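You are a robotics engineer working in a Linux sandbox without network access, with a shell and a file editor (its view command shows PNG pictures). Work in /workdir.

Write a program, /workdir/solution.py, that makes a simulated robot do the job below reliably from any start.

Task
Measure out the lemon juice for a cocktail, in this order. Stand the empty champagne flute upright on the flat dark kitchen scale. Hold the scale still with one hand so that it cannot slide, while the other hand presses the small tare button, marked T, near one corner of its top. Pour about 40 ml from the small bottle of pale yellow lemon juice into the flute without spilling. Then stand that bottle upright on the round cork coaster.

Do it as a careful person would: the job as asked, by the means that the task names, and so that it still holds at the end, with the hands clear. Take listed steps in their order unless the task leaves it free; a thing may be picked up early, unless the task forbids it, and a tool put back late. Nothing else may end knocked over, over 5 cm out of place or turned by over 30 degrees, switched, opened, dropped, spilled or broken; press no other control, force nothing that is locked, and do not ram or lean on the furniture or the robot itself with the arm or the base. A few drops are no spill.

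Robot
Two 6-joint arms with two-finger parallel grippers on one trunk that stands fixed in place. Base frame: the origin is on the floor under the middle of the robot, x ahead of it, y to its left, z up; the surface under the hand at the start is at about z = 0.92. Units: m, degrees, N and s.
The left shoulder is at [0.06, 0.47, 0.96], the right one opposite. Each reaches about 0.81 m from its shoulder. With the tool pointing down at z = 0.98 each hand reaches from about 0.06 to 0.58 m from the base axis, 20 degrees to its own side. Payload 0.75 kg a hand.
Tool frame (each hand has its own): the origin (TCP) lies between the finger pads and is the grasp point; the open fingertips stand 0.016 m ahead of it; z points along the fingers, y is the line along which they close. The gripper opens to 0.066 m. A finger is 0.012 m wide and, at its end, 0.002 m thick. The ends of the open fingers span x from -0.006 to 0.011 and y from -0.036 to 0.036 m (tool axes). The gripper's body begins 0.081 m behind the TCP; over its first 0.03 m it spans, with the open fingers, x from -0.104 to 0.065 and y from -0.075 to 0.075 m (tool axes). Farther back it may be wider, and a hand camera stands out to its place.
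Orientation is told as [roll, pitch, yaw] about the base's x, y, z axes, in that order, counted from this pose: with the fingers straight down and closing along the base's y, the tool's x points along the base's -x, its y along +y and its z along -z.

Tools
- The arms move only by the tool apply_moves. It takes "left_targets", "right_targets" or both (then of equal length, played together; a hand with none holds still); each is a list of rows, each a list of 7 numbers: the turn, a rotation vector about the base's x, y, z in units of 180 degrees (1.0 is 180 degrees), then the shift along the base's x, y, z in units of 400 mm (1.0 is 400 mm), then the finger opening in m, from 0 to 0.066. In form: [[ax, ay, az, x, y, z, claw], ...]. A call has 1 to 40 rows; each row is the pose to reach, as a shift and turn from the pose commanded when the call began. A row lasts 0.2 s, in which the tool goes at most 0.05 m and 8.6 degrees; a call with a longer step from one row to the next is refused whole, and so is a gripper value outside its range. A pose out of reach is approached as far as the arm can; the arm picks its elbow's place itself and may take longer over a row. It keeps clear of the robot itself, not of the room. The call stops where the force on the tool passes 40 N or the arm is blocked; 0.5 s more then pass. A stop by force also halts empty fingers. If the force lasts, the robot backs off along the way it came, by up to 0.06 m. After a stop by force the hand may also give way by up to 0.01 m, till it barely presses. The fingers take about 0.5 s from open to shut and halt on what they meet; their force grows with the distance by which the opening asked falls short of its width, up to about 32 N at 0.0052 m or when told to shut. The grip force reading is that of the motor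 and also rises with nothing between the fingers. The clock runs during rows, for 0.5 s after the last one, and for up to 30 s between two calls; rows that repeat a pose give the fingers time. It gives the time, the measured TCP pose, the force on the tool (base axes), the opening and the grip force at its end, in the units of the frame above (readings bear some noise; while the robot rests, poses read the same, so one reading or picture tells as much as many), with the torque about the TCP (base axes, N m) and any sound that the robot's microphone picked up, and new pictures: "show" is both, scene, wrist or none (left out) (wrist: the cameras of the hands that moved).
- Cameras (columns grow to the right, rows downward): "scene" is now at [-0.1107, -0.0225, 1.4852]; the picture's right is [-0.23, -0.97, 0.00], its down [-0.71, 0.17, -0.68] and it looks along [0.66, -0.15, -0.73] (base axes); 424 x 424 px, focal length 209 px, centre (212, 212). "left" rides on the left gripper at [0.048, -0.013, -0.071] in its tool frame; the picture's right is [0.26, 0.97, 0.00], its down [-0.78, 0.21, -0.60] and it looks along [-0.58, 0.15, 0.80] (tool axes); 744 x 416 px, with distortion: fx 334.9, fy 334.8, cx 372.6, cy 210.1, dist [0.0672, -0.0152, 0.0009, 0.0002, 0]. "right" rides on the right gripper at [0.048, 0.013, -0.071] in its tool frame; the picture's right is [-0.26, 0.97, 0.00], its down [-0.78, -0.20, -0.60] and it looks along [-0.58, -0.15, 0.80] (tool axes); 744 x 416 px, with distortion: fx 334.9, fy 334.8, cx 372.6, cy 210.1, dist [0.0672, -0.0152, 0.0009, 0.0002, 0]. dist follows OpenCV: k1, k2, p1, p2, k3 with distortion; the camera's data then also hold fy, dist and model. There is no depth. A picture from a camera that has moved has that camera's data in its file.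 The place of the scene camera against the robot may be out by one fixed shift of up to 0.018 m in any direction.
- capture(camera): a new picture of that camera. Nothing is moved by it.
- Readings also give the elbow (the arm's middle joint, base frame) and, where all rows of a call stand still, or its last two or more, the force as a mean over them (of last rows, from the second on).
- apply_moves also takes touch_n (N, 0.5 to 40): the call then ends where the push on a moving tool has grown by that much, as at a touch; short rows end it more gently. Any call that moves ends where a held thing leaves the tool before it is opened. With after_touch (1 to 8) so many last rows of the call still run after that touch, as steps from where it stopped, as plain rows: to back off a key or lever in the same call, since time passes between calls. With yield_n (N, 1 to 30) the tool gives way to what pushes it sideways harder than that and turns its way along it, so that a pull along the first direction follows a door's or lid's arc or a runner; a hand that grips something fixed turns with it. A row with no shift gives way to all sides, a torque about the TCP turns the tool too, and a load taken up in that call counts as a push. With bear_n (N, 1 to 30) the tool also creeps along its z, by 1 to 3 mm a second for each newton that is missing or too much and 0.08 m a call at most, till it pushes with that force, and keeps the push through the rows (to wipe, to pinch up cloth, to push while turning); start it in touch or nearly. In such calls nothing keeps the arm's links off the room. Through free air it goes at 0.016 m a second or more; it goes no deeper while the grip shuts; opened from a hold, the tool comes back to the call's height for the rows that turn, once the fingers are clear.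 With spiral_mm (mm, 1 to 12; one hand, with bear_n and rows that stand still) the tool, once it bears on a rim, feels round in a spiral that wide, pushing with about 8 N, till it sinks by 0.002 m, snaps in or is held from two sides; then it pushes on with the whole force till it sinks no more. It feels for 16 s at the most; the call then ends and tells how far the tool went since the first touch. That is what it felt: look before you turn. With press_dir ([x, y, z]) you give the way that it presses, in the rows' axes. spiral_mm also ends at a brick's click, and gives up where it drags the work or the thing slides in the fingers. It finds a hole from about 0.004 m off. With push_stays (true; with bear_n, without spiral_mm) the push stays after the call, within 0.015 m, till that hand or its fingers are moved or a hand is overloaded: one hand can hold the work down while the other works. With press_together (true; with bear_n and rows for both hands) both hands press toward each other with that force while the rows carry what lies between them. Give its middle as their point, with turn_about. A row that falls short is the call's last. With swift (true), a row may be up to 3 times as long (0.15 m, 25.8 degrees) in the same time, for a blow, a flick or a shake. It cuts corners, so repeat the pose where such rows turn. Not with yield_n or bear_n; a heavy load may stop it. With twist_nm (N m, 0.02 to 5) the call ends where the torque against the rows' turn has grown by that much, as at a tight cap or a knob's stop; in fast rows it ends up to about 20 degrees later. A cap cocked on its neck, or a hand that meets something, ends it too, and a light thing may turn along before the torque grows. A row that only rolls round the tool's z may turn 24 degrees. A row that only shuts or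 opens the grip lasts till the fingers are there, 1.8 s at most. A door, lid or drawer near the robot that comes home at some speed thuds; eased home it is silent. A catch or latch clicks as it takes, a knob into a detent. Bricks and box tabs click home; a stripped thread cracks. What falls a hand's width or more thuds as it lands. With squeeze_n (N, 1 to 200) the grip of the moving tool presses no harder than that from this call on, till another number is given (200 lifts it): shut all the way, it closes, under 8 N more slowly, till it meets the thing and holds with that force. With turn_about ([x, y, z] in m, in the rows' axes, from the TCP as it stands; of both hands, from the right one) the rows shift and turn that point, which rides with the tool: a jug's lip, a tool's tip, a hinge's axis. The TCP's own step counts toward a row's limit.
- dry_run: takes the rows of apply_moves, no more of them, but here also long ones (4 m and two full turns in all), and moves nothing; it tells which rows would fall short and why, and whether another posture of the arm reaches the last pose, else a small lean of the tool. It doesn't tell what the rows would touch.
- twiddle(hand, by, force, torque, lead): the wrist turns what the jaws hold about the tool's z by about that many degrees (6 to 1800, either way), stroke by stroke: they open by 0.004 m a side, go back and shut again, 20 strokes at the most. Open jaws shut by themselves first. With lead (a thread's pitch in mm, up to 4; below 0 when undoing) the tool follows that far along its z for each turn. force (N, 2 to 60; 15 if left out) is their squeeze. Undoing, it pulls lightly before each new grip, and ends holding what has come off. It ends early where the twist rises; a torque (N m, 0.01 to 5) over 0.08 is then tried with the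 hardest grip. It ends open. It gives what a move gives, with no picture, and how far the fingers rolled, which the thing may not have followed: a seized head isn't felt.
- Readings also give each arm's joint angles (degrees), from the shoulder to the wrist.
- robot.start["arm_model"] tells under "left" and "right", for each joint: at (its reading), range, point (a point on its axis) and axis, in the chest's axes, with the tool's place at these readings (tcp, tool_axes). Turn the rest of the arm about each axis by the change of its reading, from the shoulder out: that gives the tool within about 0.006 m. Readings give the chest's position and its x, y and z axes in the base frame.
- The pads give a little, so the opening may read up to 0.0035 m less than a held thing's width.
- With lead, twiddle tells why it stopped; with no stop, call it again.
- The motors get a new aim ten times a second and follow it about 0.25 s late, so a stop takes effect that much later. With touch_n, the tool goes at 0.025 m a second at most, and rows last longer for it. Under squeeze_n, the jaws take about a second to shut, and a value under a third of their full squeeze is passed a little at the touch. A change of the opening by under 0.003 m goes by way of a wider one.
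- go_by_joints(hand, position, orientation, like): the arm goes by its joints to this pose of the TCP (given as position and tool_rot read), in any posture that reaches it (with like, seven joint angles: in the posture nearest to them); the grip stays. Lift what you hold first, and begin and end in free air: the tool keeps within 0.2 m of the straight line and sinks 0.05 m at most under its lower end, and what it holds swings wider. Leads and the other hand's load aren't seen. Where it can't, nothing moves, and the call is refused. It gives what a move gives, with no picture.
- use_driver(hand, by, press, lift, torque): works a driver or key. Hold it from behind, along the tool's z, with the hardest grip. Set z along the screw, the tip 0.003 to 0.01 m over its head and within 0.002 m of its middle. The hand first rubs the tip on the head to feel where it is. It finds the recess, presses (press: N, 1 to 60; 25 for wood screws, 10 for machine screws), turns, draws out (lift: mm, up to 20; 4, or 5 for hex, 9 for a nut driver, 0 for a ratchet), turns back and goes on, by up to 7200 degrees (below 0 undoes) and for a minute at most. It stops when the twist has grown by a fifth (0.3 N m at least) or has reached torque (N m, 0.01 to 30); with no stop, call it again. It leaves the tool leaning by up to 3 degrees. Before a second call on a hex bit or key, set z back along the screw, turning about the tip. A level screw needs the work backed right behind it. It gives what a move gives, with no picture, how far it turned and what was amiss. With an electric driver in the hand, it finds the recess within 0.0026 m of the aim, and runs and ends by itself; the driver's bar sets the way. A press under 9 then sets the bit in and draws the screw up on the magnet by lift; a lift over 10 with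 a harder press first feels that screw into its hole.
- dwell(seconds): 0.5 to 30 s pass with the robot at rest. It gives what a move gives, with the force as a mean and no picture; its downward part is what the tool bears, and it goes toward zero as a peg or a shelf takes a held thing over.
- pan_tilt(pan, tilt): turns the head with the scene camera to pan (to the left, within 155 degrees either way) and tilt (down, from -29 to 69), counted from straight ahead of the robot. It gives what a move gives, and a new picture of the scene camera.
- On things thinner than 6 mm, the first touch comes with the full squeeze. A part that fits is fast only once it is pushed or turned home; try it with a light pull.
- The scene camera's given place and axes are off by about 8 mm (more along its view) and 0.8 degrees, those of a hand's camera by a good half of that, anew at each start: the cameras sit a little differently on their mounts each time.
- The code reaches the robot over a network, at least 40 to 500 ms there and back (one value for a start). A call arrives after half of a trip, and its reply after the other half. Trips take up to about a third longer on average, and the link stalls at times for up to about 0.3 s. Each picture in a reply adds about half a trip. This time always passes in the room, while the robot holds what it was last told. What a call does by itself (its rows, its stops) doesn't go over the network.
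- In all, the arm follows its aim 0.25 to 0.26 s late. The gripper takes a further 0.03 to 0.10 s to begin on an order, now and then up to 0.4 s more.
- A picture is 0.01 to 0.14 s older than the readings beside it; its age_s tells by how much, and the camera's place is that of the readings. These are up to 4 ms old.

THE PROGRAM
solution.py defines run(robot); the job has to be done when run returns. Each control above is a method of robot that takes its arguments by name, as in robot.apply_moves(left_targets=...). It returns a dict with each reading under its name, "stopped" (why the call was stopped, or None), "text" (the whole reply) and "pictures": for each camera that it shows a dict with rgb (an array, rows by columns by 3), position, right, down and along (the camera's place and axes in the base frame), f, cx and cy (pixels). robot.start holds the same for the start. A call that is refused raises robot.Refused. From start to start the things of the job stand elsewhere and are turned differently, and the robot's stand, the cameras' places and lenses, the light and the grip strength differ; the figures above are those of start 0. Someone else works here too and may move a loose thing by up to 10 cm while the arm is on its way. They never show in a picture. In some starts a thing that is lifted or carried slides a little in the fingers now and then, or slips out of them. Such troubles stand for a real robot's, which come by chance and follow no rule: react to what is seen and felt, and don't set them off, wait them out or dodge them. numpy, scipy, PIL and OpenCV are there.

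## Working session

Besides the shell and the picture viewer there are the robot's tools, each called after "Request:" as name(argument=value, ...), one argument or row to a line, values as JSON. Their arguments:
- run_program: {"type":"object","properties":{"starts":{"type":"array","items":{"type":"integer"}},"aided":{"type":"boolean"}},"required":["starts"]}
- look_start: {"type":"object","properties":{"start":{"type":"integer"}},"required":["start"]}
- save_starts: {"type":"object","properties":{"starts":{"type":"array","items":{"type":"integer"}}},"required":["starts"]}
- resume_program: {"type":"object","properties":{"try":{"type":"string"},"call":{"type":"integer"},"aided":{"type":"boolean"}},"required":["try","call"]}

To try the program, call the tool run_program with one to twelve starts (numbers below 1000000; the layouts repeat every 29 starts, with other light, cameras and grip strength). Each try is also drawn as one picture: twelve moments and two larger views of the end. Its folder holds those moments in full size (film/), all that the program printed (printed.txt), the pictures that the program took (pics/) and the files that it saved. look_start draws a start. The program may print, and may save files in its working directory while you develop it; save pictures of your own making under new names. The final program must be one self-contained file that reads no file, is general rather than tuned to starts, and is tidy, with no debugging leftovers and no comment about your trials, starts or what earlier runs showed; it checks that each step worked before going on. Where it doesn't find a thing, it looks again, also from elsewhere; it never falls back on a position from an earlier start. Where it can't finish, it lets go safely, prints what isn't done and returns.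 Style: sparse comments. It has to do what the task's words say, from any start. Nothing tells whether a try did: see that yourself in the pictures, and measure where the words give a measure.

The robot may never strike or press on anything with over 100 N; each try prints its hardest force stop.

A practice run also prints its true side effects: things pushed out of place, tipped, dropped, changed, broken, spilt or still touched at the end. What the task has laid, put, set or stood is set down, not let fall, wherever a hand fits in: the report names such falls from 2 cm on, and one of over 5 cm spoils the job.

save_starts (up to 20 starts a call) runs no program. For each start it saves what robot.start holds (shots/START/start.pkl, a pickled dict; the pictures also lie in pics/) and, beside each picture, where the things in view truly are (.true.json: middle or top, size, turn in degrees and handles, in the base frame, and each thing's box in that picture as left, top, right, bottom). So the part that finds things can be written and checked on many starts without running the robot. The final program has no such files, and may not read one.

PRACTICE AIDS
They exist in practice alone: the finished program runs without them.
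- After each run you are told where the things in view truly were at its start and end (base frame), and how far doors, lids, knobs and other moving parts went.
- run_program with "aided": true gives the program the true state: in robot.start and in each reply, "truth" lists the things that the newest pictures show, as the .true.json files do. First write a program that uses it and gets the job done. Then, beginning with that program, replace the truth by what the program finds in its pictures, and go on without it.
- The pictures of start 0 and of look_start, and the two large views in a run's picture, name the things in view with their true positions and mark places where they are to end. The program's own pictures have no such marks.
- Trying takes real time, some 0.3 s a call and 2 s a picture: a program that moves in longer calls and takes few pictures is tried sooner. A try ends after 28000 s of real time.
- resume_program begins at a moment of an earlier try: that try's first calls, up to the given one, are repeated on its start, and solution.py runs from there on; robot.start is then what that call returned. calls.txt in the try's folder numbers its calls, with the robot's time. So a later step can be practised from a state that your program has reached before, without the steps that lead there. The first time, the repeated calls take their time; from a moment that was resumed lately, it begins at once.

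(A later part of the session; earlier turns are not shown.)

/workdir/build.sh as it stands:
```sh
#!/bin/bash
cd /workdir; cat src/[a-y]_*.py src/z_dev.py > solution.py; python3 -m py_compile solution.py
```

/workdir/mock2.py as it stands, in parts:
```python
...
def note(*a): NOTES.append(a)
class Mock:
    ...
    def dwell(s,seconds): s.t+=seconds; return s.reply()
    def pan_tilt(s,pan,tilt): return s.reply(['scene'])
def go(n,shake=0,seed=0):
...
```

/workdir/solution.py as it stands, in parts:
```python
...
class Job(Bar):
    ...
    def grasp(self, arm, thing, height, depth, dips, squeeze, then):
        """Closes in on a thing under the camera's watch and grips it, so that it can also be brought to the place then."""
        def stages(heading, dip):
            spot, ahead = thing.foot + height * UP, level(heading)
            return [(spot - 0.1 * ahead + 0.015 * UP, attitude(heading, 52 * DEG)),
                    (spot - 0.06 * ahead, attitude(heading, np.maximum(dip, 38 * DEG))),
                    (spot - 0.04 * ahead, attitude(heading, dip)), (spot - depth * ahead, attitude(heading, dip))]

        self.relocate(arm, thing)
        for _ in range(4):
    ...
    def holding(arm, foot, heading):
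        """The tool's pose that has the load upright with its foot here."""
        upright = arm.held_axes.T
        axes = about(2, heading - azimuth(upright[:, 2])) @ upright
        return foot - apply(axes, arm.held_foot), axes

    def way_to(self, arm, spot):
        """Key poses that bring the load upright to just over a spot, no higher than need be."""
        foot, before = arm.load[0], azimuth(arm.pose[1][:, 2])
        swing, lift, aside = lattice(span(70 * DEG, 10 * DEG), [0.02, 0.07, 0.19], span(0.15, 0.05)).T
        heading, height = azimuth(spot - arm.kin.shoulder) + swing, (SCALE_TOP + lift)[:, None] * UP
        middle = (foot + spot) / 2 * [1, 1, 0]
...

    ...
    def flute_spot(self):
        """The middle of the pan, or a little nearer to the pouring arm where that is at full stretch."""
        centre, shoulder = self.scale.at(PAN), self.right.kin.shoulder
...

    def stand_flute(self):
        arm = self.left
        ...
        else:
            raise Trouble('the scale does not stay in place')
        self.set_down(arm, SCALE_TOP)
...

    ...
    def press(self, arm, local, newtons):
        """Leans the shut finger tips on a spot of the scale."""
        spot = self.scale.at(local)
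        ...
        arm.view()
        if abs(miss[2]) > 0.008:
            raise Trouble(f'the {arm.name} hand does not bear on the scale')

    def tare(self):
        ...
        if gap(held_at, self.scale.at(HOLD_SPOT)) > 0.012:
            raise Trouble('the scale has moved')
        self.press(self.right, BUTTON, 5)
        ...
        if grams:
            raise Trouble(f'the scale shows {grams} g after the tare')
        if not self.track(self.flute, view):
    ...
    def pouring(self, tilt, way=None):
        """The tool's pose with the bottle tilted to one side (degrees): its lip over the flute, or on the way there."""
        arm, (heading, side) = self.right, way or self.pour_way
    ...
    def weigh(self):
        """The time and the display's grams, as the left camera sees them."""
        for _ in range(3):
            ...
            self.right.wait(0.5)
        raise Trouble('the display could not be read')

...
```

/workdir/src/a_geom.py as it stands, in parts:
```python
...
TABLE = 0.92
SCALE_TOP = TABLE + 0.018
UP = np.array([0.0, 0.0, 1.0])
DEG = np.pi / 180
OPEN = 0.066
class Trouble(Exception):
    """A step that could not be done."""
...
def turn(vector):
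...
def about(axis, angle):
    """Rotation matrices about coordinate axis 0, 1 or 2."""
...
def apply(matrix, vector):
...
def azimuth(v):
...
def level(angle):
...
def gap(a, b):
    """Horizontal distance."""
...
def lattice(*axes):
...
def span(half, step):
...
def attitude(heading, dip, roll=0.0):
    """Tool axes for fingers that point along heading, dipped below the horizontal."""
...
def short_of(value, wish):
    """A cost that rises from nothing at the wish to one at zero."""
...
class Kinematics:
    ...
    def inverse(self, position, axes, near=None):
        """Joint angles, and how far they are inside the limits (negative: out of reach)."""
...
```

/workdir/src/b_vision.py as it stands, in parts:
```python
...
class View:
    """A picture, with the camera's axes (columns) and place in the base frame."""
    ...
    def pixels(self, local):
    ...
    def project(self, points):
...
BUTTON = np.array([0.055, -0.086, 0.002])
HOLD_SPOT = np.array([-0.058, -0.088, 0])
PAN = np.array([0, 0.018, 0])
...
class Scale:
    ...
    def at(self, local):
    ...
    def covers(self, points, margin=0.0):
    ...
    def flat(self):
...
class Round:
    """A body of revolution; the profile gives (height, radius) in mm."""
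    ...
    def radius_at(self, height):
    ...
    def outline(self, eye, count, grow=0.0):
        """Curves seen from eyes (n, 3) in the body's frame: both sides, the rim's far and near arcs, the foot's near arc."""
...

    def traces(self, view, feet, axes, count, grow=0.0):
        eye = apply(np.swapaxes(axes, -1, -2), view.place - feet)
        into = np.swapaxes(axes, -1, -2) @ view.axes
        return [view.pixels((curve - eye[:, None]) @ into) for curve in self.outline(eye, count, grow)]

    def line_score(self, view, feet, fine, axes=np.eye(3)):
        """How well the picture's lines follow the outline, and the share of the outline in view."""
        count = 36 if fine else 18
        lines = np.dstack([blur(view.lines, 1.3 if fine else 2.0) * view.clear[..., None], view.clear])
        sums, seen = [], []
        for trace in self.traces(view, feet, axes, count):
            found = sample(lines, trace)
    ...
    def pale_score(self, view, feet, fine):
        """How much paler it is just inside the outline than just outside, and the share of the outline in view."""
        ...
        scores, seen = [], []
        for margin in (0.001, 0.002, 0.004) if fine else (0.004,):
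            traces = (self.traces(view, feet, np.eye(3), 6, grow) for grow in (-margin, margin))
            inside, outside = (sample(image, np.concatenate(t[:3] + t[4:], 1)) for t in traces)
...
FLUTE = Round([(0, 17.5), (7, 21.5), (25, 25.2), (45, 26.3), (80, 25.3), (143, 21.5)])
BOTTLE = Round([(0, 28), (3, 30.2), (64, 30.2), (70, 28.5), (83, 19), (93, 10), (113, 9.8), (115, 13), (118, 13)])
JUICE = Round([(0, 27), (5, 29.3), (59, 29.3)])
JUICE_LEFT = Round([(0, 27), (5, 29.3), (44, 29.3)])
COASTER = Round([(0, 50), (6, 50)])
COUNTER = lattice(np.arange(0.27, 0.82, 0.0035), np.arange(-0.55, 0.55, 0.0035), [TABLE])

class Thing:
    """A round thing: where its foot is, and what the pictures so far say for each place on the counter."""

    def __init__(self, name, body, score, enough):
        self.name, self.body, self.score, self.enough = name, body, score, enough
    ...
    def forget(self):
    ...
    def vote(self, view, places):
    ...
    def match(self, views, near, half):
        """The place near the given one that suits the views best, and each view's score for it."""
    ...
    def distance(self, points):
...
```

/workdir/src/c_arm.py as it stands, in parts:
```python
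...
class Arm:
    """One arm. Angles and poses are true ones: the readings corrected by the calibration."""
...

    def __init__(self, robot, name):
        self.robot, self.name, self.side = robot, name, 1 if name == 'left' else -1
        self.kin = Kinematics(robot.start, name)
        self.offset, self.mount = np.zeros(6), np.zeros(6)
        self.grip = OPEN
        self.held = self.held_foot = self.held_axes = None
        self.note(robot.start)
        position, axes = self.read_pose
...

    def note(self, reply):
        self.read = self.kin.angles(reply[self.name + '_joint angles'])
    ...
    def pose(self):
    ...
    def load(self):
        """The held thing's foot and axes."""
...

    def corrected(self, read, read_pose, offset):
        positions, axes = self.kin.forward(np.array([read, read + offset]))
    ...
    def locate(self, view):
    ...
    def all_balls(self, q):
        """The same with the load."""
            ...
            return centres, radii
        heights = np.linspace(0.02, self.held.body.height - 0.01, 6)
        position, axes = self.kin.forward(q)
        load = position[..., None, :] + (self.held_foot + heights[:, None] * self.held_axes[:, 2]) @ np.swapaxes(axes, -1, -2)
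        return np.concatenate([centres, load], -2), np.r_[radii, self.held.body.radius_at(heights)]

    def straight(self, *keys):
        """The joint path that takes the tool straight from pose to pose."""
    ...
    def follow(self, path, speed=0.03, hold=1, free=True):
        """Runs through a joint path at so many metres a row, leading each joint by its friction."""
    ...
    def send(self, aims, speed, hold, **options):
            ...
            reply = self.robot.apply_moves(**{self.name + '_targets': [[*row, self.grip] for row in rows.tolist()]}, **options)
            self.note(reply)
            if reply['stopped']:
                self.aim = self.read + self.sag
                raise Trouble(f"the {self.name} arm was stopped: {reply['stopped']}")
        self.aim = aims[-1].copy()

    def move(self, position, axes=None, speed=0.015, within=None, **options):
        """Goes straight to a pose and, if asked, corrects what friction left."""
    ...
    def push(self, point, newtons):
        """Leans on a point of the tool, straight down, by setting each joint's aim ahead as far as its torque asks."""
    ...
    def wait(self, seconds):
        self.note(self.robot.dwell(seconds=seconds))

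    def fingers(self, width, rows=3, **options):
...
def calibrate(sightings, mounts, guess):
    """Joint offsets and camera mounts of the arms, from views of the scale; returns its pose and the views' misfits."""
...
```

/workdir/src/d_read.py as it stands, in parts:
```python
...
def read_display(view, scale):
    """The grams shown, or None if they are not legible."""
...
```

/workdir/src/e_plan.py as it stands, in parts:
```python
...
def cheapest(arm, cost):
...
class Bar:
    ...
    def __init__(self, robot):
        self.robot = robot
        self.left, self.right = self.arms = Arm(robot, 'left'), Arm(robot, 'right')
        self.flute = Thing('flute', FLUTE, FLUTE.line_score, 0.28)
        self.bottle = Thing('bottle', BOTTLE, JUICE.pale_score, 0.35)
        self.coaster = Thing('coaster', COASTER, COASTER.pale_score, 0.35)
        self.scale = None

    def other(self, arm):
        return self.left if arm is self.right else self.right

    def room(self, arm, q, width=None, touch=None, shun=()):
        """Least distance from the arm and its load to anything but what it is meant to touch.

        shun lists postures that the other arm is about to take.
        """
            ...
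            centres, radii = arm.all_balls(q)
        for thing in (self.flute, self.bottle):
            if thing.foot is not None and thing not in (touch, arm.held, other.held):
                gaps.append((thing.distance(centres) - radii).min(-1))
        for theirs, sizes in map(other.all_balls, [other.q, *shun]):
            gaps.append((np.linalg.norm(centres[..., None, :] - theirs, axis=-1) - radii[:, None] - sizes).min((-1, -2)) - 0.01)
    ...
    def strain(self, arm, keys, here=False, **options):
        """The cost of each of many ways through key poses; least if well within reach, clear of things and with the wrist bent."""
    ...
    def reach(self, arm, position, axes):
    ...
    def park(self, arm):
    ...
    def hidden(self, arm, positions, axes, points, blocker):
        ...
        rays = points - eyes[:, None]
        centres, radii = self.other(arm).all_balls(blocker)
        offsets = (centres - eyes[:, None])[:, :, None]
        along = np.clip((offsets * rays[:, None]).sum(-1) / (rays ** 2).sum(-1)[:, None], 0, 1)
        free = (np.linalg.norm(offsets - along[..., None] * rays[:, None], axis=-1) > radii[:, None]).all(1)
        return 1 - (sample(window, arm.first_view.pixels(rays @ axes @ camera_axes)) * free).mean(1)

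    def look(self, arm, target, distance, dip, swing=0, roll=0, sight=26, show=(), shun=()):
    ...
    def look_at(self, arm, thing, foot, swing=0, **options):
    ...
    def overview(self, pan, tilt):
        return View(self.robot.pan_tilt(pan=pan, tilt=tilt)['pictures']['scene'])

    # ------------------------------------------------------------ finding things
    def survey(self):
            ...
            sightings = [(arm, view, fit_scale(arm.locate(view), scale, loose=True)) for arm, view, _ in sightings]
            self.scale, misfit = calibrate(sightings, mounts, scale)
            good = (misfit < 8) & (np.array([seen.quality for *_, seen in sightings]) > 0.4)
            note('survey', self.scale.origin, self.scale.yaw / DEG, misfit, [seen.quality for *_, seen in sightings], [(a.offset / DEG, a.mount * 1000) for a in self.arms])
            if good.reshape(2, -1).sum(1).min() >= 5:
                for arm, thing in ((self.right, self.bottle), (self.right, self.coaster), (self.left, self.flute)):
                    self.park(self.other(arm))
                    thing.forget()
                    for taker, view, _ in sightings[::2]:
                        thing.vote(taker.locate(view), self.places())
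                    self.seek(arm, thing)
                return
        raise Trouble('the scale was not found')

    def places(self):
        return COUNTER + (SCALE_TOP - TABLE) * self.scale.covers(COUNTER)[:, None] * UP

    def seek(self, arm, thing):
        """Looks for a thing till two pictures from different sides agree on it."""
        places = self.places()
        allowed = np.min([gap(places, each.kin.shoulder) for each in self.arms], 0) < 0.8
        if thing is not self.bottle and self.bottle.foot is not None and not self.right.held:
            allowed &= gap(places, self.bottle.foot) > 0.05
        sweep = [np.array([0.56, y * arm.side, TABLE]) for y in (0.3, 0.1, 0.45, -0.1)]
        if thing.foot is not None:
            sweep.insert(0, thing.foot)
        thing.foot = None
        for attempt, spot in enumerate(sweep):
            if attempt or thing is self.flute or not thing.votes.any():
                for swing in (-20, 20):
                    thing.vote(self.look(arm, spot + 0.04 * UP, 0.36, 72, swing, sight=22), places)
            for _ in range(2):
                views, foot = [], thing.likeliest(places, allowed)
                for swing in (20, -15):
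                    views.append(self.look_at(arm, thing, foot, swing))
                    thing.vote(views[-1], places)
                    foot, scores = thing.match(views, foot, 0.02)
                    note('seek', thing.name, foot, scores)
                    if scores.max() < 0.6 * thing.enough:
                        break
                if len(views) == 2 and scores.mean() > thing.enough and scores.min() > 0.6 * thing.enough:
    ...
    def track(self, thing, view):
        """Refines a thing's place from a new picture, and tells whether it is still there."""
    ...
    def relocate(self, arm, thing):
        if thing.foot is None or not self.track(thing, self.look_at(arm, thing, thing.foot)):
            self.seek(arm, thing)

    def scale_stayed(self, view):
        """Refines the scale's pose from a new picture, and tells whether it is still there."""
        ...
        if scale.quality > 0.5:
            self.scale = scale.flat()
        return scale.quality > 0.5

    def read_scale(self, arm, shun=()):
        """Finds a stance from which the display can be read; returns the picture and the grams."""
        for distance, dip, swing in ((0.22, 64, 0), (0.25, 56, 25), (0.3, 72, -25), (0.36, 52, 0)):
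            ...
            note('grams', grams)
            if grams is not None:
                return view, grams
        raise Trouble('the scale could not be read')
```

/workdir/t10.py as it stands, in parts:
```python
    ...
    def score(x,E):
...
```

View /workdir/v/a.png

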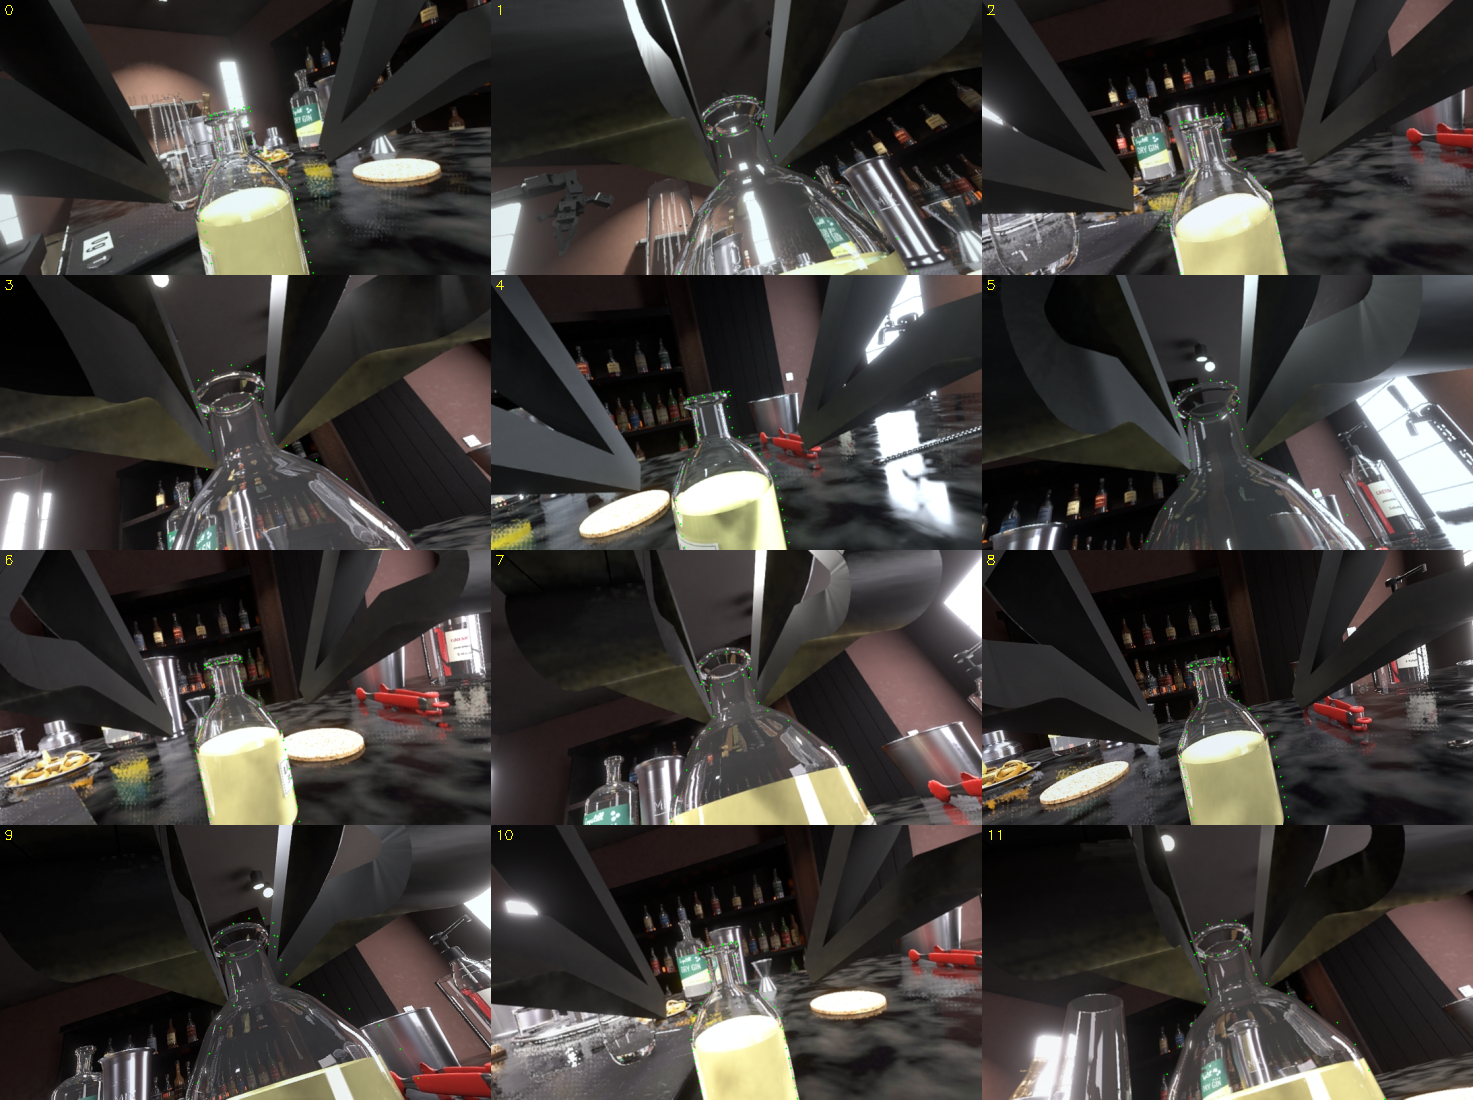

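```bash
cd /workdir && cp -r src src_008 && python3 - <<'E'
import re
def sub(f,a,b,n=1):
    s=open(f).read(); assert s.count(a)>=1,(f,a); open(f,'w').write(s.replace(a,b) if n==0 else s.replace(a,b,n))
f='src/b_vision.py'
sub(f,'''    def traces(self, view, feet, axes, count, grow=0.0):
        eye = apply(np.swapaxes(axes, -1, -2), view.place - feet)
        into = np.swapaxes(axes, -1, -2) @ view.axes
        return [view.pixels((curve - eye[:, None]) @ into) for curve in self.outline(eye, count, grow)]
''','''    def traces(self, view, feet, axes, count, grow=0.0):
        eye = apply(np.swapaxes(axes, -1, -2), view.place - feet)
        into = np.swapaxes(axes, -1, -2) @ view.axes
        return [view.pixels((curve - eye[:, None]) @ into) for curve in self.outline(eye, count, grow)]

    def balls(self):
        """Heights and radii of balls that cover the body."""
        heights = np.linspace(0.02, self.height - 0.01, 6)
        return heights, self.radius_at(heights)
''')
sub(f,"for trace in self.traces(view, feet, axes, count):","for trace in self.traces(view, feet, axes, count, -0.0008):")
sub(f,'''        for margin in (0.001, 0.002, 0.004) if fine else (0.004,):
''','''        coarse = max(1, np.linalg.norm(feet[0] - view.place) / view.focal[0] / 0.0018)
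        for margin in coarse * np.array([0.001, 0.002, 0.004] if fine else [0.004]):
''')
sub(f,'''JUICE = Round([(0, 27), (5, 29.3), (59, 29.3)])
JUICE_LEFT = Round([(0, 27), (5, 29.3), (44, 29.3)])
''','')
sub(f,'''

class Thing:
''','''

def bottle_score(poured):
    juice = Round([(0, 27), (5, 29.3), (max(59 - 0.37 * poured, 20), 29.3)])
    return lambda *sight: np.mean([juice.pale_score(*sight), BOTTLE.line_score(*sight)], 0)


class Thing:
''')
f='src/c_arm.py'
sub(f,'''    def __init__(self, robot, name):
        self.robot, self.name, self.side = robot, name, 1 if name == 'left' else -1
''','''    def __init__(self, robot, name, report):
        self.robot, self.name, self.side, self.report = robot, name, 1 if name == 'left' else -1, report
''')
sub(f,"self.note(robot.start)","self.update(robot.start)")
sub(f,"def note(self, reply)","def update(self, reply)")
sub(f,'''        heights = np.linspace(0.02, self.held.body.height - 0.01, 6)
''','''        heights, sizes = self.held.body.balls()
''')
sub(f,"np.r_[radii, self.held.body.radius_at(heights)]","np.r_[radii, sizes]")
sub(f,'''            self.note(reply)
            if reply['stopped']:
                self.aim = self.read + self.sag
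                raise Trouble(f"the {self.name} arm was stopped: {reply['stopped']}")
''','''            self.report(reply)
            if reply['stopped'] or self.lost_load():
                self.aim = self.read + self.sag
                raise Trouble(f"the {self.name} arm had to stop: {reply['stopped'] or 'its grip is empty'}")
''')
sub(f,"self.note(self.robot.dwell(seconds=seconds))","self.report(self.robot.dwell(seconds=seconds))")
sub(f,"self.held = self.held_foot = self.held_axes = None","self.held = self.held_foot = self.held_axes = self.held_width = None")
sub(f,'''    def corrected(self''','''    def lost_load(self):
        return self.held and self.width < self.held_width - 0.008

    def corrected(self''')
f='src/e_plan.py'
sub(f,"Arm(robot, 'left'), Arm(robot, 'right')","Arm(robot, 'left', self.report), Arm(robot, 'right', self.report)")
sub(f,"JUICE.pale_score, 0.35)","bottle_score(0), 0.27)")
sub(f,'''COASTER.pale_score, 0.35)
        self.scale = None
''','''COASTER.pale_score, 0.5)
        self.scale, self.head_error = None, np.zeros(3)

    def report(self, reply):
        for arm in self.arms:
            arm.update(reply)
''')
sub(f,'''    def other(self, arm):
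        return self.left if arm is self.right else self.right
''','''    def other(self, arm):
        return self.left if arm is self.right else self.right

    def glassware(self):
        """What stands on the counter at a known place."""
        return [thing for thing in (self.flute, self.bottle) if thing.foot is not None and thing not in (self.left.held, self.right.held)]
''')
sub(f,'''        for thing in (self.flute, self.bottle):
            if thing.foot is not None and thing not in (touch, arm.held, other.held):
                gaps.append((thing.distance(centres) - radii).min(-1))
''','''        gaps += [(thing.distance(centres) - radii).min(-1) for thing in self.glassware() if thing is not touch]
''')
sub(f,'''        centres, radii = self.other(arm).all_balls(blocker)
''','''        centres, radii = self.other(arm).all_balls(blocker)
        for thing in self.glassware():
            if thing.distance(points).min() > 0.03:
                heights, sizes = thing.body.balls()
                centres, radii = np.r_[centres, thing.foot + heights[:, None] * UP], np.r_[radii, sizes]
''')
sub(f,'''        return View(self.robot.pan_tilt(pan=pan, tilt=tilt)['pictures']['scene'])
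''','''        """A picture from the head, with the arms and their loads blanked out."""
        reply = self.robot.pan_tilt(pan=pan, tilt=tilt)
        self.report(reply)
        view = View(reply['pictures']['scene'])
        view.place += self.head_error
        for arm in self.arms:
            for centre, radius in zip(*arm.all_balls(arm.q)):
                size = 1.2 * radius * view.focal[0] / np.linalg.norm(centre - view.place) + 2
                cv2.circle(view.clear, np.clip(view.project(centre), -999, 999).round().astype(int).tolist(), int(size), 0, -1)
        return view
''')
s=open(f).read()
a=s.index("            if good.reshape(2, -1)"); b=s.index("        sweep = [np.array")
s=s[:a]+'''            if good.reshape(2, -1).sum(1).min() >= 5:
                self.scale = scale
                for thing, (arm, view, _) in product((self.coaster, self.bottle, self.flute), sightings[::2]):
                    thing.vote(arm.locate(view), self.resting(thing, COUNTER))
                return
        raise Trouble('the scale was not found')

    def find_things(self):
        """Looks at whatever has not been seen since it was last disturbed."""
        for arm, thing in ((self.right, self.coaster), (self.right, self.bottle), (self.left, self.flute)):
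            if not thing.views:
                self.park(self.other(arm))
                self.relocate(arm, thing)
        for arm in self.arms:
            self.park(arm)
        foot, (score,) = self.coaster.match([self.overview(0, 45)], self.coaster.foot, 0.04)
        note('head', foot - self.coaster.foot, score)
        if score > 0.3:
            self.head_error += self.coaster.foot - foot

    def resting(self, thing, spots):
        """The spots at the height of what the thing would stand on there."""
        height = TABLE + (SCALE_TOP - TABLE) * self.scale.covers(spots)
        if thing is not self.coaster and self.coaster.foot is not None:
            height = height + COASTER.height * (gap(spots, self.coaster.foot) < COASTER.radius)
        return spots * [1, 1, 0] + height[..., None] * UP

    def seek(self, arm, thing):
        """Looks for a thing till two pictures from different sides agree on it."""
        places = self.resting(thing, COUNTER)
        allowed = np.min([gap(places, each.kin.shoulder) for each in self.arms], 0) < 0.8
        for other in self.glassware():
            if other is not thing and other.views:
                allowed &= (gap(places, other.foot) > 0.045) | (places[:, 2] < other.foot[2] - 0.003)
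'''+s[b:]
s=s.replace("self.scale, misfit = calibrate(sightings, mounts, scale)","scale, misfit = calibrate(sightings, mounts, scale)").replace("note('survey', self.scale.origin, self.scale.yaw","note('survey', scale.origin, scale.yaw")
s=s.replace('''        if thing.foot is None or not self.track(thing, self.look_at(arm, thing, thing.foot)):
            self.seek(arm, thing)
''','''        if thing.foot is not None:
            thing.foot = self.resting(thing, thing.foot)
        if thing.foot is None or not self.track(thing, self.look_at(arm, thing, thing.foot)):
            self.seek(arm, thing)

    def coaster_stayed(self):
        """Tells from the head whether the coaster is still in place, and follows it if it plainly is not."""
        view, old = self.overview(0, 45), self.coaster.foot
        (here,), (seen,) = self.coaster.score(view, old[None], True)
        foot, (score,) = self.coaster.match([view], old, 0.11)
        note('coaster', here, seen, foot - old, score)
        if seen < 0.3 or score < 0.35 or here > 0.6 * score * seen or gap(foot, old) < 0.012:
            return True
        self.coaster.foot = foot
        return False
''')
s=s.replace('''    def read_scale(self, arm, shun=()):
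        """Finds a stance from which the display can be read; returns the picture and the grams."""''','''    def read_scale(self, arm, shun=(), legible=True):
        """Finds a stance from which the scale is seen and its display can be read; returns the picture and the grams."""''')
s=s.replace('''                self.scale = scale.flat()
            grams''','''                if self.scale.covers(self.flute.foot) and not self.left.held:
                    self.flute.foot = scale.flat().at((self.flute.foot - self.scale.origin) @ self.scale.axes)
                    self.flute.forget()
                self.scale = scale.flat()
            grams''').replace("if grams is not None:\n                return view","if grams is not None or not legible:\n                return view")
open(f,'w').write(s)
E
cat > src/f_job.py <<'E'


# ---------------------------------------------------------------- the job

FINGER_TIP = np.array([0.007, 0, 0.017])
DOSE = 41  # grams in 40 ml of lemon juice
HOVER = 0.015


class Job(Bar):
    def __init__(self, robot):
        super().__init__(robot)
        self.tared, self.grams = False, 0
        self.pour_way, self.lip_height = None, 0.025

    def open_steps(self):
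        """What is still to do, in order, as (words, method)."""
        flute, bottle, coaster = self.flute, self.bottle, self.coaster
        on_pan = flute.views and gap(flute.foot, self.scale.at(PAN)) < 0.045
        on_coaster = bottle.views and coaster.views and not self.right.held and gap(bottle.foot, coaster.foot) < 0.018
        steps = [(self.scale, 'find the scale', self.survey),
                 (flute.views and bottle.views and coaster.views, 'find the flute, the bottle and the coaster', self.find_things),
                 (on_pan, 'stand the flute on the scale', self.stand_flute),
                 (self.tared, 'tare the scale', self.tare),
                 (self.grams >= DOSE - 3, 'pour 40 ml of juice', self.pour),
                 (on_coaster, 'stand the bottle on the coaster', self.stand_bottle)]
        return [(words, method) for done, words, method in steps if not done]

    # ------------------------------------------------------------ handling

    def grasp(self, arm, thing, height, depth, dips, squeeze, then):
        """Closes in on a thing under the camera's watch and grips it, so that it can also be brought to the place then."""
        def stages(heading, dip):
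            spot, ahead = thing.foot + height * UP, level(heading)
            return [(spot - 0.1 * ahead + 0.015 * UP, attitude(heading, 52 * DEG)),
                    (spot - 0.06 * ahead, attitude(heading, np.maximum(dip, 38 * DEG))),
                    (spot - 0.04 * ahead, attitude(heading, dip)), (spot - depth * ahead, attitude(heading, dip))]

        self.park(self.other(arm))
        self.relocate(arm, thing)
        swing, dip = lattice(span(80 * DEG, 8 * DEG), np.array(dips) * DEG).T
        heading = azimuth(thing.foot - arm.kin.shoulder) + swing
        spare = arm.kin.inverse(then + height * UP, attitude(azimuth(then - arm.kin.shoulder), dip))[1]
        best = cheapest(arm, (swing / (30 * DEG)) ** 2 + ((dip - dip[0]) / (8 * DEG)) ** 2 + 30 * short_of(spare, 0.5)
                        + self.strain(arm, stages(heading, dip), touch=thing))
        way = heading[best], dip[best]
        note('grasp', thing.name, swing[best] / DEG, dip[best] / DEG)
        self.reach(arm, *stages(*way)[0])
        for stage in (1, 2):
            if not self.track(thing, arm.view()):
                self.back_off(arm)
                raise Trouble(f'the {thing.name} is no longer in its place')
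            arm.move(*stages(*way)[stage], within=0.004)
        arm.move(*stages(*way)[3], speed=0.01, within=0.0015)
        arm.fingers(0, rows=8, squeeze_n=squeeze)
        note('grip', arm.width, arm.pose[0] - thing.foot)
        arm.view()
        if abs(arm.width - 2 * thing.body.radius_at(height)) > 0.005:
            thing.forget()
            self.let_go(arm)
            raise Trouble(f'the {thing.name} was not gripped')
        position, axes = arm.pose
        arm.held, arm.held_width = thing, arm.width
        arm.held_axes, arm.held_foot = axes.T, axes.T @ (thing.foot - position) * [1, 0, 1]

    @staticmethod
    def holding(arm, foot, heading):
        """The tool's pose that has the load upright with its foot here."""
        upright = arm.held_axes.T
        axes = about(2, heading - azimuth(upright[:, 2])) @ upright
        return foot - apply(axes, arm.held_foot), axes

    def way_to(self, arm, spot):
        """Key poses that bring the load upright to just over a spot, no higher than need be."""
        foot, before = arm.load[0], azimuth(arm.pose[1][:, 2])
        swing, lift, aside = lattice(span(70 * DEG, 10 * DEG), [0.02, 0.07, 0.19], span(0.15, 0.05)).T
        heading, height = azimuth(spot - arm.kin.shoulder) + swing, (SCALE_TOP + lift)[:, None] * UP
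        middle = (foot + spot) / 2 * [1, 1, 0]
        keys = [self.holding(arm, foot * [1, 1, 0] + height, before + 0 * swing),
                self.holding(arm, middle + aside[:, None] * level(azimuth(arm.kin.shoulder - middle)) + height, (before + heading) / 2),
                self.holding(arm, spot * [1, 1, 0] + height, heading), self.holding(arm, spot + HOVER * UP + 0 * height, heading)]
        best = cheapest(arm, (swing / (30 * DEG)) ** 2 + 40 * lift + (aside / 0.07) ** 2 + self.strain(arm, keys, here=True))
        note('carry', swing[best] / DEG, lift[best], aside[best])
        return [(position[best], axes[best]) for position, axes in keys]

    def carry(self, arm, spot):
        keys = self.way_to(arm, spot)
        arm.move(*keys[0], speed=0.01)
        arm.follow(arm.straight(*keys[1:]), 0.02)
        arm.move(*keys[-1], within=0.003)

    def set_down(self, arm):
        """Lowers the load till it stands, and lets it go."""
        floor = self.resting(arm.held, arm.load[0])[2]
        for depth in (0.006, 0.014, 0.024):
            position, axes = arm.pose
            arm.move(position + (floor - depth - arm.load[0][2]) * UP, axes, speed=0.005, hold=2, free=False)
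            if arm.load[0][2] > floor - depth + 0.003:
                break
        note('set', arm.load[0], floor, arm.width)
        arm.view()
        self.let_go(arm)

    def let_go(self, arm):
        if arm.held:
            arm.held.forget()
            arm.held.foot, arm.held = self.resting(arm.held, arm.load[0]), None
        arm.fingers(min(arm.width + 0.004, OPEN), rows=2)
        arm.fingers(OPEN)
        self.back_off(arm)

    @staticmethod
    def back_off(arm):
        position, axes = arm.pose
        arm.move(position - 0.07 * level(azimuth(axes[:, 2])) + 0.015 * UP, axes, speed=0.012)

    @staticmethod
    def lift_off(arm):
        arm.move(arm.pose[0] + 0.07 * UP, speed=0.02)
        arm.fingers(OPEN, rows=1)

    def clear_hands(self):
        """Puts back what is held and takes both hands out of the way."""
        for arm in (self.right, self.left):
            if arm.lost_load():
                self.let_go(arm)
            elif arm.held:
                if arm is self.right and self.tilt() > 10:
                    self.tip_to(0, 0.03)
            elif arm.grip < OPEN:
                self.lift_off(arm)
        for arm in sorted(self.arms, key=lambda arm: bool(arm.held)):
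            if arm.held:
                if arm.load[0][2] > self.resting(arm.held, arm.load[0])[2] + 0.003:
                    self.carry(arm, self.resting(arm.held, arm.held.foot))
                self.set_down(arm)
            self.park(arm)

    # ------------------------------------------------------------ the flute

    def flute_spot(self):
        """The middle of the pan, or a little nearer to the pouring arm where that is at full stretch."""
        centre, shoulder = self.scale.at(PAN), self.right.kin.shoulder
        return centre + np.clip(gap(centre, shoulder) - 0.75, 0, 0.025) * level(azimuth(shoulder - centre))

    def stand_flute(self):
        arm = self.left
        self.grasp(arm, self.flute, 0.1, 0, (45, 38, 30, 22), 20, self.flute_spot())
        for _ in range(3):
            self.read_scale(self.right, shun=arm.straight(*self.way_to(arm, self.flute_spot()))[::-8][::-1], legible=False)
            self.carry(arm, self.flute_spot())
            arm.view()
            if self.scale_stayed(self.right.view()):
                break
        else:
            raise Trouble('the scale does not stay in place')
        self.set_down(arm)
        self.park(self.right)
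        view, grams = self.read_scale(arm)
        if not self.tared and grams < 30:
            raise Trouble('the scale does not bear the flute')
        self.track(self.flute, view)

    # ------------------------------------------------------------ the tare

    def press(self, arm, local, newtons):
        """Leans the shut finger tips on a spot of the scale."""
        spot = self.scale.at(local)
        swing, dip = lattice(span(60 * DEG, 7.5 * DEG), np.arange(45, 76, 5) * DEG).T
        axes = attitude(azimuth(spot - arm.kin.shoulder) + swing, dip)
        tips = apply(axes, FINGER_TIP)
        best = cheapest(arm, ((swing + arm.side * 15 * DEG) / (25 * DEG)) ** 2 + ((dip - 60 * DEG) / (10 * DEG)) ** 2
                        + self.strain(arm, [(spot - tips + 0.07 * UP, axes)], touch=self.scale)
                        + self.strain(arm, [(spot - tips + 0.07 * UP, axes), (spot - tips, axes)], width=0, touch=self.scale))
        axes, tip = axes[best], tips[best]
        note('hover', arm.name, swing[best] / DEG, dip[best] / DEG)
        self.reach(arm, spot - tip + 0.07 * UP, axes)
        arm.fingers(0, squeeze_n=10)
        if arm is self.left:
            self.expect_scale(spot, local)
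        arm.move(spot - tip + 0.008 * UP, axes, speed=0.012, within=0.0015)
        arm.move(spot - tip - 0.004 * UP, axes, speed=0.006, free=False)
        arm.push(FINGER_TIP, newtons)
        miss = arm.pose[0] + arm.pose[1] @ FINGER_TIP - spot
        note('press', miss)
        arm.view()
        if abs(miss[2]) > 0.008:
            raise Trouble(f'the {arm.name} hand does not bear on the scale')
        return spot

    def expect_scale(self, spot, local):
        self.read_scale(self.right, legible=False)
        if gap(spot, self.scale.at(local)) > 0.01:
            raise Trouble('the scale has moved')

    def tare(self):
        self.expect_scale(self.press(self.left, HOLD_SPOT, 10), HOLD_SPOT)
        self.press(self.right, BUTTON, 5)
        for arm in (self.right, self.left):
            self.lift_off(arm)
        self.park(self.left)
        view, grams = self.read_scale(self.right)
        if grams:
            raise Trouble(f'the scale shows {grams} g after the tare')
        self.tared = True
        self.track(self.flute, view)

    # ------------------------------------------------------------ the juice

    def grasp_bottle(self, then):
        self.grasp(self.right, self.bottle, 0.103, 0.004, (6, 12, 18), 200, then)

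    def pouring(self, tilt, way=None):
        """The tool's pose with the bottle tilted to one side (degrees): its lip over the flute, or on the way there."""
        arm, (heading, side) = self.right, way or self.pour_way
        upright = self.holding(arm, np.zeros(3), heading)[1]
        toward = level(heading + side * np.pi / 2)
        tipped = turn(np.cross(UP, toward) * tilt * DEG)
        lip = apply(tipped, apply(upright, arm.held_foot) + BOTTLE.height * UP + BOTTLE.radii[-1] * toward)
        early = max(1 - tilt / 62, 0)
        rise = self.lip_height + 0.018 * (np.cos(tilt * DEG) - 0.15) - 0.043 * early ** 2
        target = self.flute.foot + (FLUTE.height + rise) * UP - 0.003 * toward - early * (0.085 * toward + 0.03 * level(heading))
        return target - lip, tipped @ upright

    def tilt(self):
        return np.arccos(min(self.right.load[1][2, 2], 1)) / DEG

    def tip_to(self, tilt, speed):
        steps = np.linspace(self.tilt(), tilt, int(abs(tilt - self.tilt()) / 5) + 2)[1:]
        self.right.follow(self.right.straight(*map(self.pouring, steps)), speed, hold=0)

    def weigh(self):
        """The time and the display's grams, as the left camera sees them."""
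        for _ in range(2):
            view = self.left.view()
            grams = read_display(view, self.scale)
            if grams is None and self.scale_stayed(view):
                grams = read_display(view, self.scale)
            note('weigh', grams, self.tilt(), self.right.pose[0] - self.pouring(self.tilt())[0], self.right.width)
            if grams is not None:
                return self.right.time, grams
        raise Trouble('the display could not be read')

    def trickle(self, tilt):
        """Tips the bottle on by small steps, for a flow that slackens toward the dose; returns the last tilt."""
        then, before, flow = self.right.time, self.grams, 0.0
        for step in range(60):
            missing = DOSE - before
            if flow >= np.clip(missing / 8, 1, 2):
                self.right.wait(0.5)
            else:
                tilt += 1.5 if before < 2 else np.clip(missing / 15, 0.7, 1.3)
                self.tip_to(tilt, 0.012)
            now, grams = self.weigh()
            if step % 5 == 4: self.right.view()
            if grams > before + 8 * (now - then):  # more than can flow: a finger rests on the rim
                self.lip_height += 0.003
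                self.tip_to(tilt, 0.012)
                now, grams = self.weigh()
            flow, then, before = (grams - before) / (now - then), now, grams
            if grams + 1.1 * flow >= DOSE - 0.5:
                return tilt
            if tilt > 89 + 0.25 * grams:
                break
        raise Trouble('no juice arrives in the flute')

    def pour(self):
        arm = self.right
        self.grasp_bottle(max(self.coaster.foot, self.flute.foot + 0.06 * UP, key=lambda spot: np.linalg.norm(spot - arm.kin.shoulder)))
        raised = self.holding(arm, np.r_[arm.load[0][:2], SCALE_TOP + 0.02], azimuth(arm.pose[1][:, 2]))
        swing, side = lattice(span(60 * DEG, 5 * DEG), [1, -1]).T
        heading = azimuth(self.flute.foot - arm.kin.shoulder) + swing
        tilts = 0, 31, 62, 78, 96
        best = cheapest(arm, (swing / (30 * DEG)) ** 2 + 3 * (side < 0)
                        + self.strain(arm, [raised, self.pouring(0, (heading, side))], here=True)
                        + self.strain(arm, [raised] + [self.pouring(tilt, (heading, side)) for tilt in tilts], here=True, touch=self.flute))
        self.pour_way = heading[best], side[best]
        note('pour', swing[best] / DEG, side[best])
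        self.grams = self.read_scale(self.left, shun=arm.straight(raised, *map(self.pouring, (0, 31, 62, 84)))[::-7][::-1])[1]
        arm.move(*raised, speed=0.01)
        arm.move(*self.pouring(0), speed=0.02, within=0.004)
        arm.view()
        if not self.track(self.flute, self.left.view()):
            raise Trouble('the flute is no longer in its place')
        self.tip_to(62, 0.02)
        arm.move(*self.pouring(64), within=0.002)
        arm.view()
        tilt = 69 + 0.15 * self.grams
        for _ in range(3):
            if self.grams >= DOSE - 3:
                break
            tilt = self.trickle(tilt) - 2
            self.tip_to(tilt - 12, 0.03)
            arm.wait(2.5)
            self.grams = self.weigh()[1]
            self.bottle.score = bottle_score(self.grams)
        self.tip_to(0, 0.02)
        self.grams = self.weigh()[1]
        if self.grams < DOSE - 3:
            raise Trouble(f'the flute holds only {self.grams} g')
        self.park(self.left)

    def stand_bottle(self):
        arm = self.right
        if not arm.held:
            self.relocate(arm, self.coaster)
            self.grasp_bottle(self.coaster.foot)
        self.coaster_stayed()
        for _ in range(3):
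            self.carry(arm, self.coaster.foot + COASTER.height * UP)
            if self.coaster_stayed():
                break
        self.set_down(arm)
        self.coaster.forget()


def run(robot):
    def attempt(step):
        try:
            step()
        except (Trouble, robot.Refused) as trouble:
            print(f'Setback: {trouble}.')
            note('TROUBLE', str(trouble))
            job.left.view(); job.right.view(); job.overview(0, 45)
            return False
        return True

    job, setbacks = Job(robot), 0
    for _ in range(30):
        steps = job.open_steps()
        if not steps or setbacks > 7:
            break
        note('STEP', steps[0][0])
        if not attempt(steps[0][1]):
            setbacks += 1
            if not any(attempt(job.clear_hands) for _ in range(3)):
                break
    attempt(job.clear_hands)
    left_over = [words for words, _ in job.open_steps()]
    print('Not done: ' + '; '.join(left_over) + '.' if left_over else f'Done: the scale shows {job.grams} g of juice.')
E
./build.sh; cat mock2.py stub.py
```

```text
import sys,pickle,time,numpy as np,glob,os
from lay import things
for f in sorted(glob.glob('src/[a-y]_*.py')): exec(open(f).read())
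np.set_printoptions(suppress=True,linewidth=200,precision=3)
NOTES=[]
def note(*a): NOTES.append(a)
class Mock:
    class Refused(Exception): pass
    def __init__(s,n):
        s.start=pickle.load(open(f'shots/{n}/start.pkl','rb'))
        s.k={a:Kinematics(s.start,a) for a in('left','right')}; s.q={a:s.k[a].home.copy() for a in s.k}; s.cmd={a:s.k[a].forward(s.q[a]) for a in s.k}
        s.w={a:.066 for a in s.k}; s.t=0; s.n=0; s.pics=0; s.job=None; s.worst=(1,None); s.jump=0
    def reply(s,cams=()):
        r=dict(s.start); r['t']=s.t; r['stopped']=None; r['pictures']={k:s.start['pictures'][k] for k in cams}; s.n+=1; s.pics+=len(cams)
        for a,k in s.k.items():
            p,R=k.forward(s.q[a]); r[a+'_position']=list(p); r[a+'_tool_rot']=list(Rotation.from_matrix(R@TOOL_DOWN.T).as_euler('xyz',degrees=True))
            r[a+'_joint angles']=list(np.insert(s.q[a]*k.sign/DEG,2,0)); r[a+'_width']=s.w[a]
        return r
    def apply_moves(s,left_targets=None,right_targets=None,**kw):
        for a,rows in(('left',left_targets),('right',right_targets)):
            if rows is None: continue
            assert 1<=len(rows)<=40
            p0,R0=lp,lR=s.cmd[a]
            for r in rows:
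                p=p0+0.4*np.array(r[3:6]); R=turn(np.pi*np.array(r[:3]))@R0
                if np.linalg.norm(p-lp)>0.05 or np.linalg.norm(turn_of(R@lR.T))>8.6*DEG: print('STEP TOO LONG',np.linalg.norm(p-lp),np.linalg.norm(turn_of(R@lR.T))/DEG)
                up=max(0,.938-(p+R@FINGER_TIP)[2])
                q,m=s.k[a].inverse(p+up*UP,R,s.q[a]); s.jump=max(s.jump,abs(q-s.q[a]).max()/DEG); s.q[a]=q; lp,lR=p,R
                if m<0: print('short',a,m,q/DEG)
                w=r[6]
                for th in (s.job.flute,s.job.bottle):
                    if th.foot is not None and gap(p,th.foot)<.012 and p[2]<th.foot[2]+th.body.height: w=max(w,2*th.body.radius_at(p[2]-th.foot[2]))
                arm=getattr(s.job,a)
                if arm.held and r[6]==0: w=s.w[a]
                s.w[a]=w
            s.cmd[a]=lp,lR; s.t+=0.2*len(rows)+.8
        return s.reply()
    def capture(s,camera): return s.reply([camera])
    def dwell(s,seconds): s.t+=seconds; return s.reply()
    def pan_tilt(s,pan,tilt): return s.reply(['scene'])
def go(n,shake=0,seed=0):
    T=things(n); m=Mock(n); NOTES.clear(); rng=np.random.default_rng(seed+n)
    P={k:np.r_[T[v]['centre'][:2],TABLE] for k,v in dict(flute='champagne flute',bottle='lemon juice bottle',coaster='coaster',scale='kitchen scale').items()}
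    sc=Scale(P['scale']+[0,0,.018],about(2,T['kitchen scale']['yaw']*DEG),.9)
    if shake:
        for _ in range(99):
            k=rng.choice(['flute','bottle','coaster']); p=P[k]+shake*level(rng.uniform(0,7))
            if all(gap(p,P[o])>.09 for o in('flute','bottle','coaster') if o!=k) and (abs((p-sc.origin)@sc.axes)[:2]>np.array(SCALE_SIZE)/2+.04).any() and .31<p[0]<.75: P[k]=p; print('  moved',k,p[:2]); break
    g=globals()
    g['search_scale']=lambda *a,**k:[sc]; g['fit_scale']=g['find_scale']=lambda *a,**k:sc
    g['fit_mount']=lambda *a:(np.zeros(6),None); g['calibrate']=lambda s,*a:(sc,np.zeros(len(s)))
    Thing.vote=lambda s,*a:None; Thing.likeliest=lambda s,*a:P[s.name]
    Thing.match=lambda s,views,near,half,*a:(near,np.ones(len(views)))
    if 'stub' in g: stub(m,P,sc)
    init=Job.__init__
    def keep(s,r): init(s,r); m.job=s
    Job.__init__=keep; t0=time.time()
    try: run(m)
    finally: Job.__init__=init
    print(n,'t',round(m.t),'calls',m.n,'pics',m.pics,'cpu',round(time.time()-t0),'jump',round(m.jump),[(a[0],*[round(float(x),2) for x in a[1:] if not isinstance(x,str)]) for a in NOTES if a[0] in('grasp','carry','hover','pour')])
if os.path.exists('stub.py'): exec(open('stub.py').read())
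if __name__=='__main__':
    for n in (sys.argv[2:] or range(29)): go(int(n),float(sys.argv[1]))
def stub(m,P,sc):
    st=dict(g=0,tare=False)
    def rd(view,scale):
        j=m.job
        if any(a[0]=='press' for a in NOTES) and sum(a[0]=='press' for a in NOTES)>=2:
            if j.right.held and j.pour_way: st['g']=max(st['g'],int((j.tilt()-78)*5))
            return st['g']
        return 115 if any(a[0]=='set' for a in NOTES) else 0
    g=globals(); g['read_display']=rd; g['fit_display']=lambda v,s:s
    def push(s,p,n): pass
    Arm.push=push
```

```bash
cd /workdir && python3 - <<'E'
def sub(f,a,b,n=1):
    s=open(f).read(); assert s.count(a)>=1,(f,a); open(f,'w').write(s.replace(a,b,n))
f='src/f_job.py'
sub(f,"            self.expect_scale(spot, local)\n","            self.expect_scale(spot, local, shun=arm.straight((spot - tip, axes))[-1:])\n")
sub(f,'''    def expect_scale(self, spot, local):
        self.read_scale(self.right, legible=False)''','''    def expect_scale(self, spot, local, shun=()):
        self.read_scale(self.right, shun, legible=False)''')
sub(f,"            self.bottle.score = bottle_score(self.grams)\n","")
sub(f,'''            if grams is not None:
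                return self.right.time, grams''','''            if grams is not None:
                self.bottle.score = bottle_score(grams)
                return self.right.time, grams''')
E
./build.sh; (timeout 550 python3 mock2.py 0 0 1 2 3 4 5 6 7 8 9 10 11 12 13 14 > m1.txt 2>&1 &) ; timeout 550 python3 mock2.py 0 15 16 17 18 19 20 21 22 23 24 25 26 27 28 > m2.txt 2>&1; sleep 20; cat m1.txt m2.txt | cut -c1-60 | paste - - | head -60
```

```text
Done: the scale shows 44 g of juice.	0 t 315 calls 223 pics 80 cpu 16 jump 11 [('grasp', 0.0, 45.
Done: the scale shows 44 g of juice.	1 t 306 calls 219 pics 80 cpu 17 jump 11 [('grasp', 0.0, 45.
Done: the scale shows 43 g of juice.	2 t 328 calls 227 pics 80 cpu 15 jump 11 [('grasp', 0.0, 45.
Done: the scale shows 45 g of juice.	3 t 325 calls 227 pics 84 cpu 18 jump 11 [('grasp', 0.0, 45.
Done: the scale shows 44 g of juice.	4 t 313 calls 225 pics 84 cpu 17 jump 11 [('grasp', 0.0, 45.
Done: the scale shows 43 g of juice.	5 t 321 calls 230 pics 83 cpu 15 jump 11 [('grasp', 0.0, 45.
Done: the scale shows 43 g of juice.	6 t 320 calls 221 pics 80 cpu 14 jump 11 [('grasp', 0.0, 45.
Done: the scale shows 42 g of juice.	7 t 330 calls 227 pics 80 cpu 15 jump 11 [('grasp', 0.0, 45.
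Done: the scale shows 45 g of juice.	8 t 331 calls 231 pics 84 cpu 18 jump 11 [('grasp', 0.0, 45.
Done: the scale shows 40 g of juice.	9 t 333 calls 227 pics 80 cpu 17 jump 11 [('grasp', 0.0, 45.
Done: the scale shows 43 g of juice.	10 t 335 calls 227 pics 80 cpu 18 jump 11 [('grasp', 0.0, 45
Done: the scale shows 39 g of juice.	11 t 316 calls 214 pics 77 cpu 18 jump 11 [('grasp', 0.0, 38
Done: the scale shows 43 g of juice.	12 t 329 calls 226 pics 80 cpu 17 jump 11 [('grasp', 0.0, 45
Done: the scale shows 45 g of juice.	13 t 327 calls 235 pics 87 cpu 19 jump 11 [('grasp', -16.0, 
Done: the scale shows 45 g of juice.	14 t 319 calls 228 pics 84 cpu 19 jump 11 [('grasp', 0.0, 45
Done: the scale shows 45 g of juice.	15 t 321 calls 228 pics 84 cpu 15 jump 11 [('grasp', 0.0, 45
Done: the scale shows 44 g of juice.	16 t 315 calls 223 pics 84 cpu 16 jump 11 [('grasp', 0.0, 45
Done: the scale shows 43 g of juice.	17 t 323 calls 225 pics 80 cpu 16 jump 11 [('grasp', 0.0, 45
Done: the scale shows 45 g of juice.	18 t 332 calls 234 pics 84 cpu 18 jump 11 [('grasp', 0.0, 45
Done: the scale shows 38 g of juice.	19 t 318 calls 220 pics 77 cpu 17 jump 11 [('grasp', 0.0, 45
Done: the scale shows 45 g of juice.	20 t 321 calls 228 pics 84 cpu 15 jump 11 [('grasp', 0.0, 45
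Done: the scale shows 45 g of juice.	21 t 332 calls 234 pics 84 cpu 15 jump 11 [('grasp', 0.0, 45
Done: the scale shows 45 g of juice.	22 t 317 calls 227 pics 84 cpu 16 jump 11 [('grasp', 0.0, 45
Done: the scale shows 38 g of juice.	23 t 310 calls 214 pics 77 cpu 19 jump 11 [('grasp', 0.0, 45
Done: the scale shows 42 g of juice.	24 t 318 calls 222 pics 80 cpu 18 jump 11 [('grasp', 0.0, 45
Done: the scale shows 45 g of juice.	25 t 325 calls 228 pics 84 cpu 18 jump 11 [('grasp', 0.0, 45
Done: the scale shows 45 g of juice.	26 t 325 calls 228 pics 84 cpu 18 jump 11 [('grasp', 0.0, 45
Done: the scale shows 45 g of juice.	27 t 330 calls 234 pics 84 cpu 18 jump 11 [('grasp', 0.0, 45
Done: the scale shows 45 g of juice.	28 t 325 calls 228 pics 84 cpu 19 jump 11 [('grasp', 0.0, 45
```

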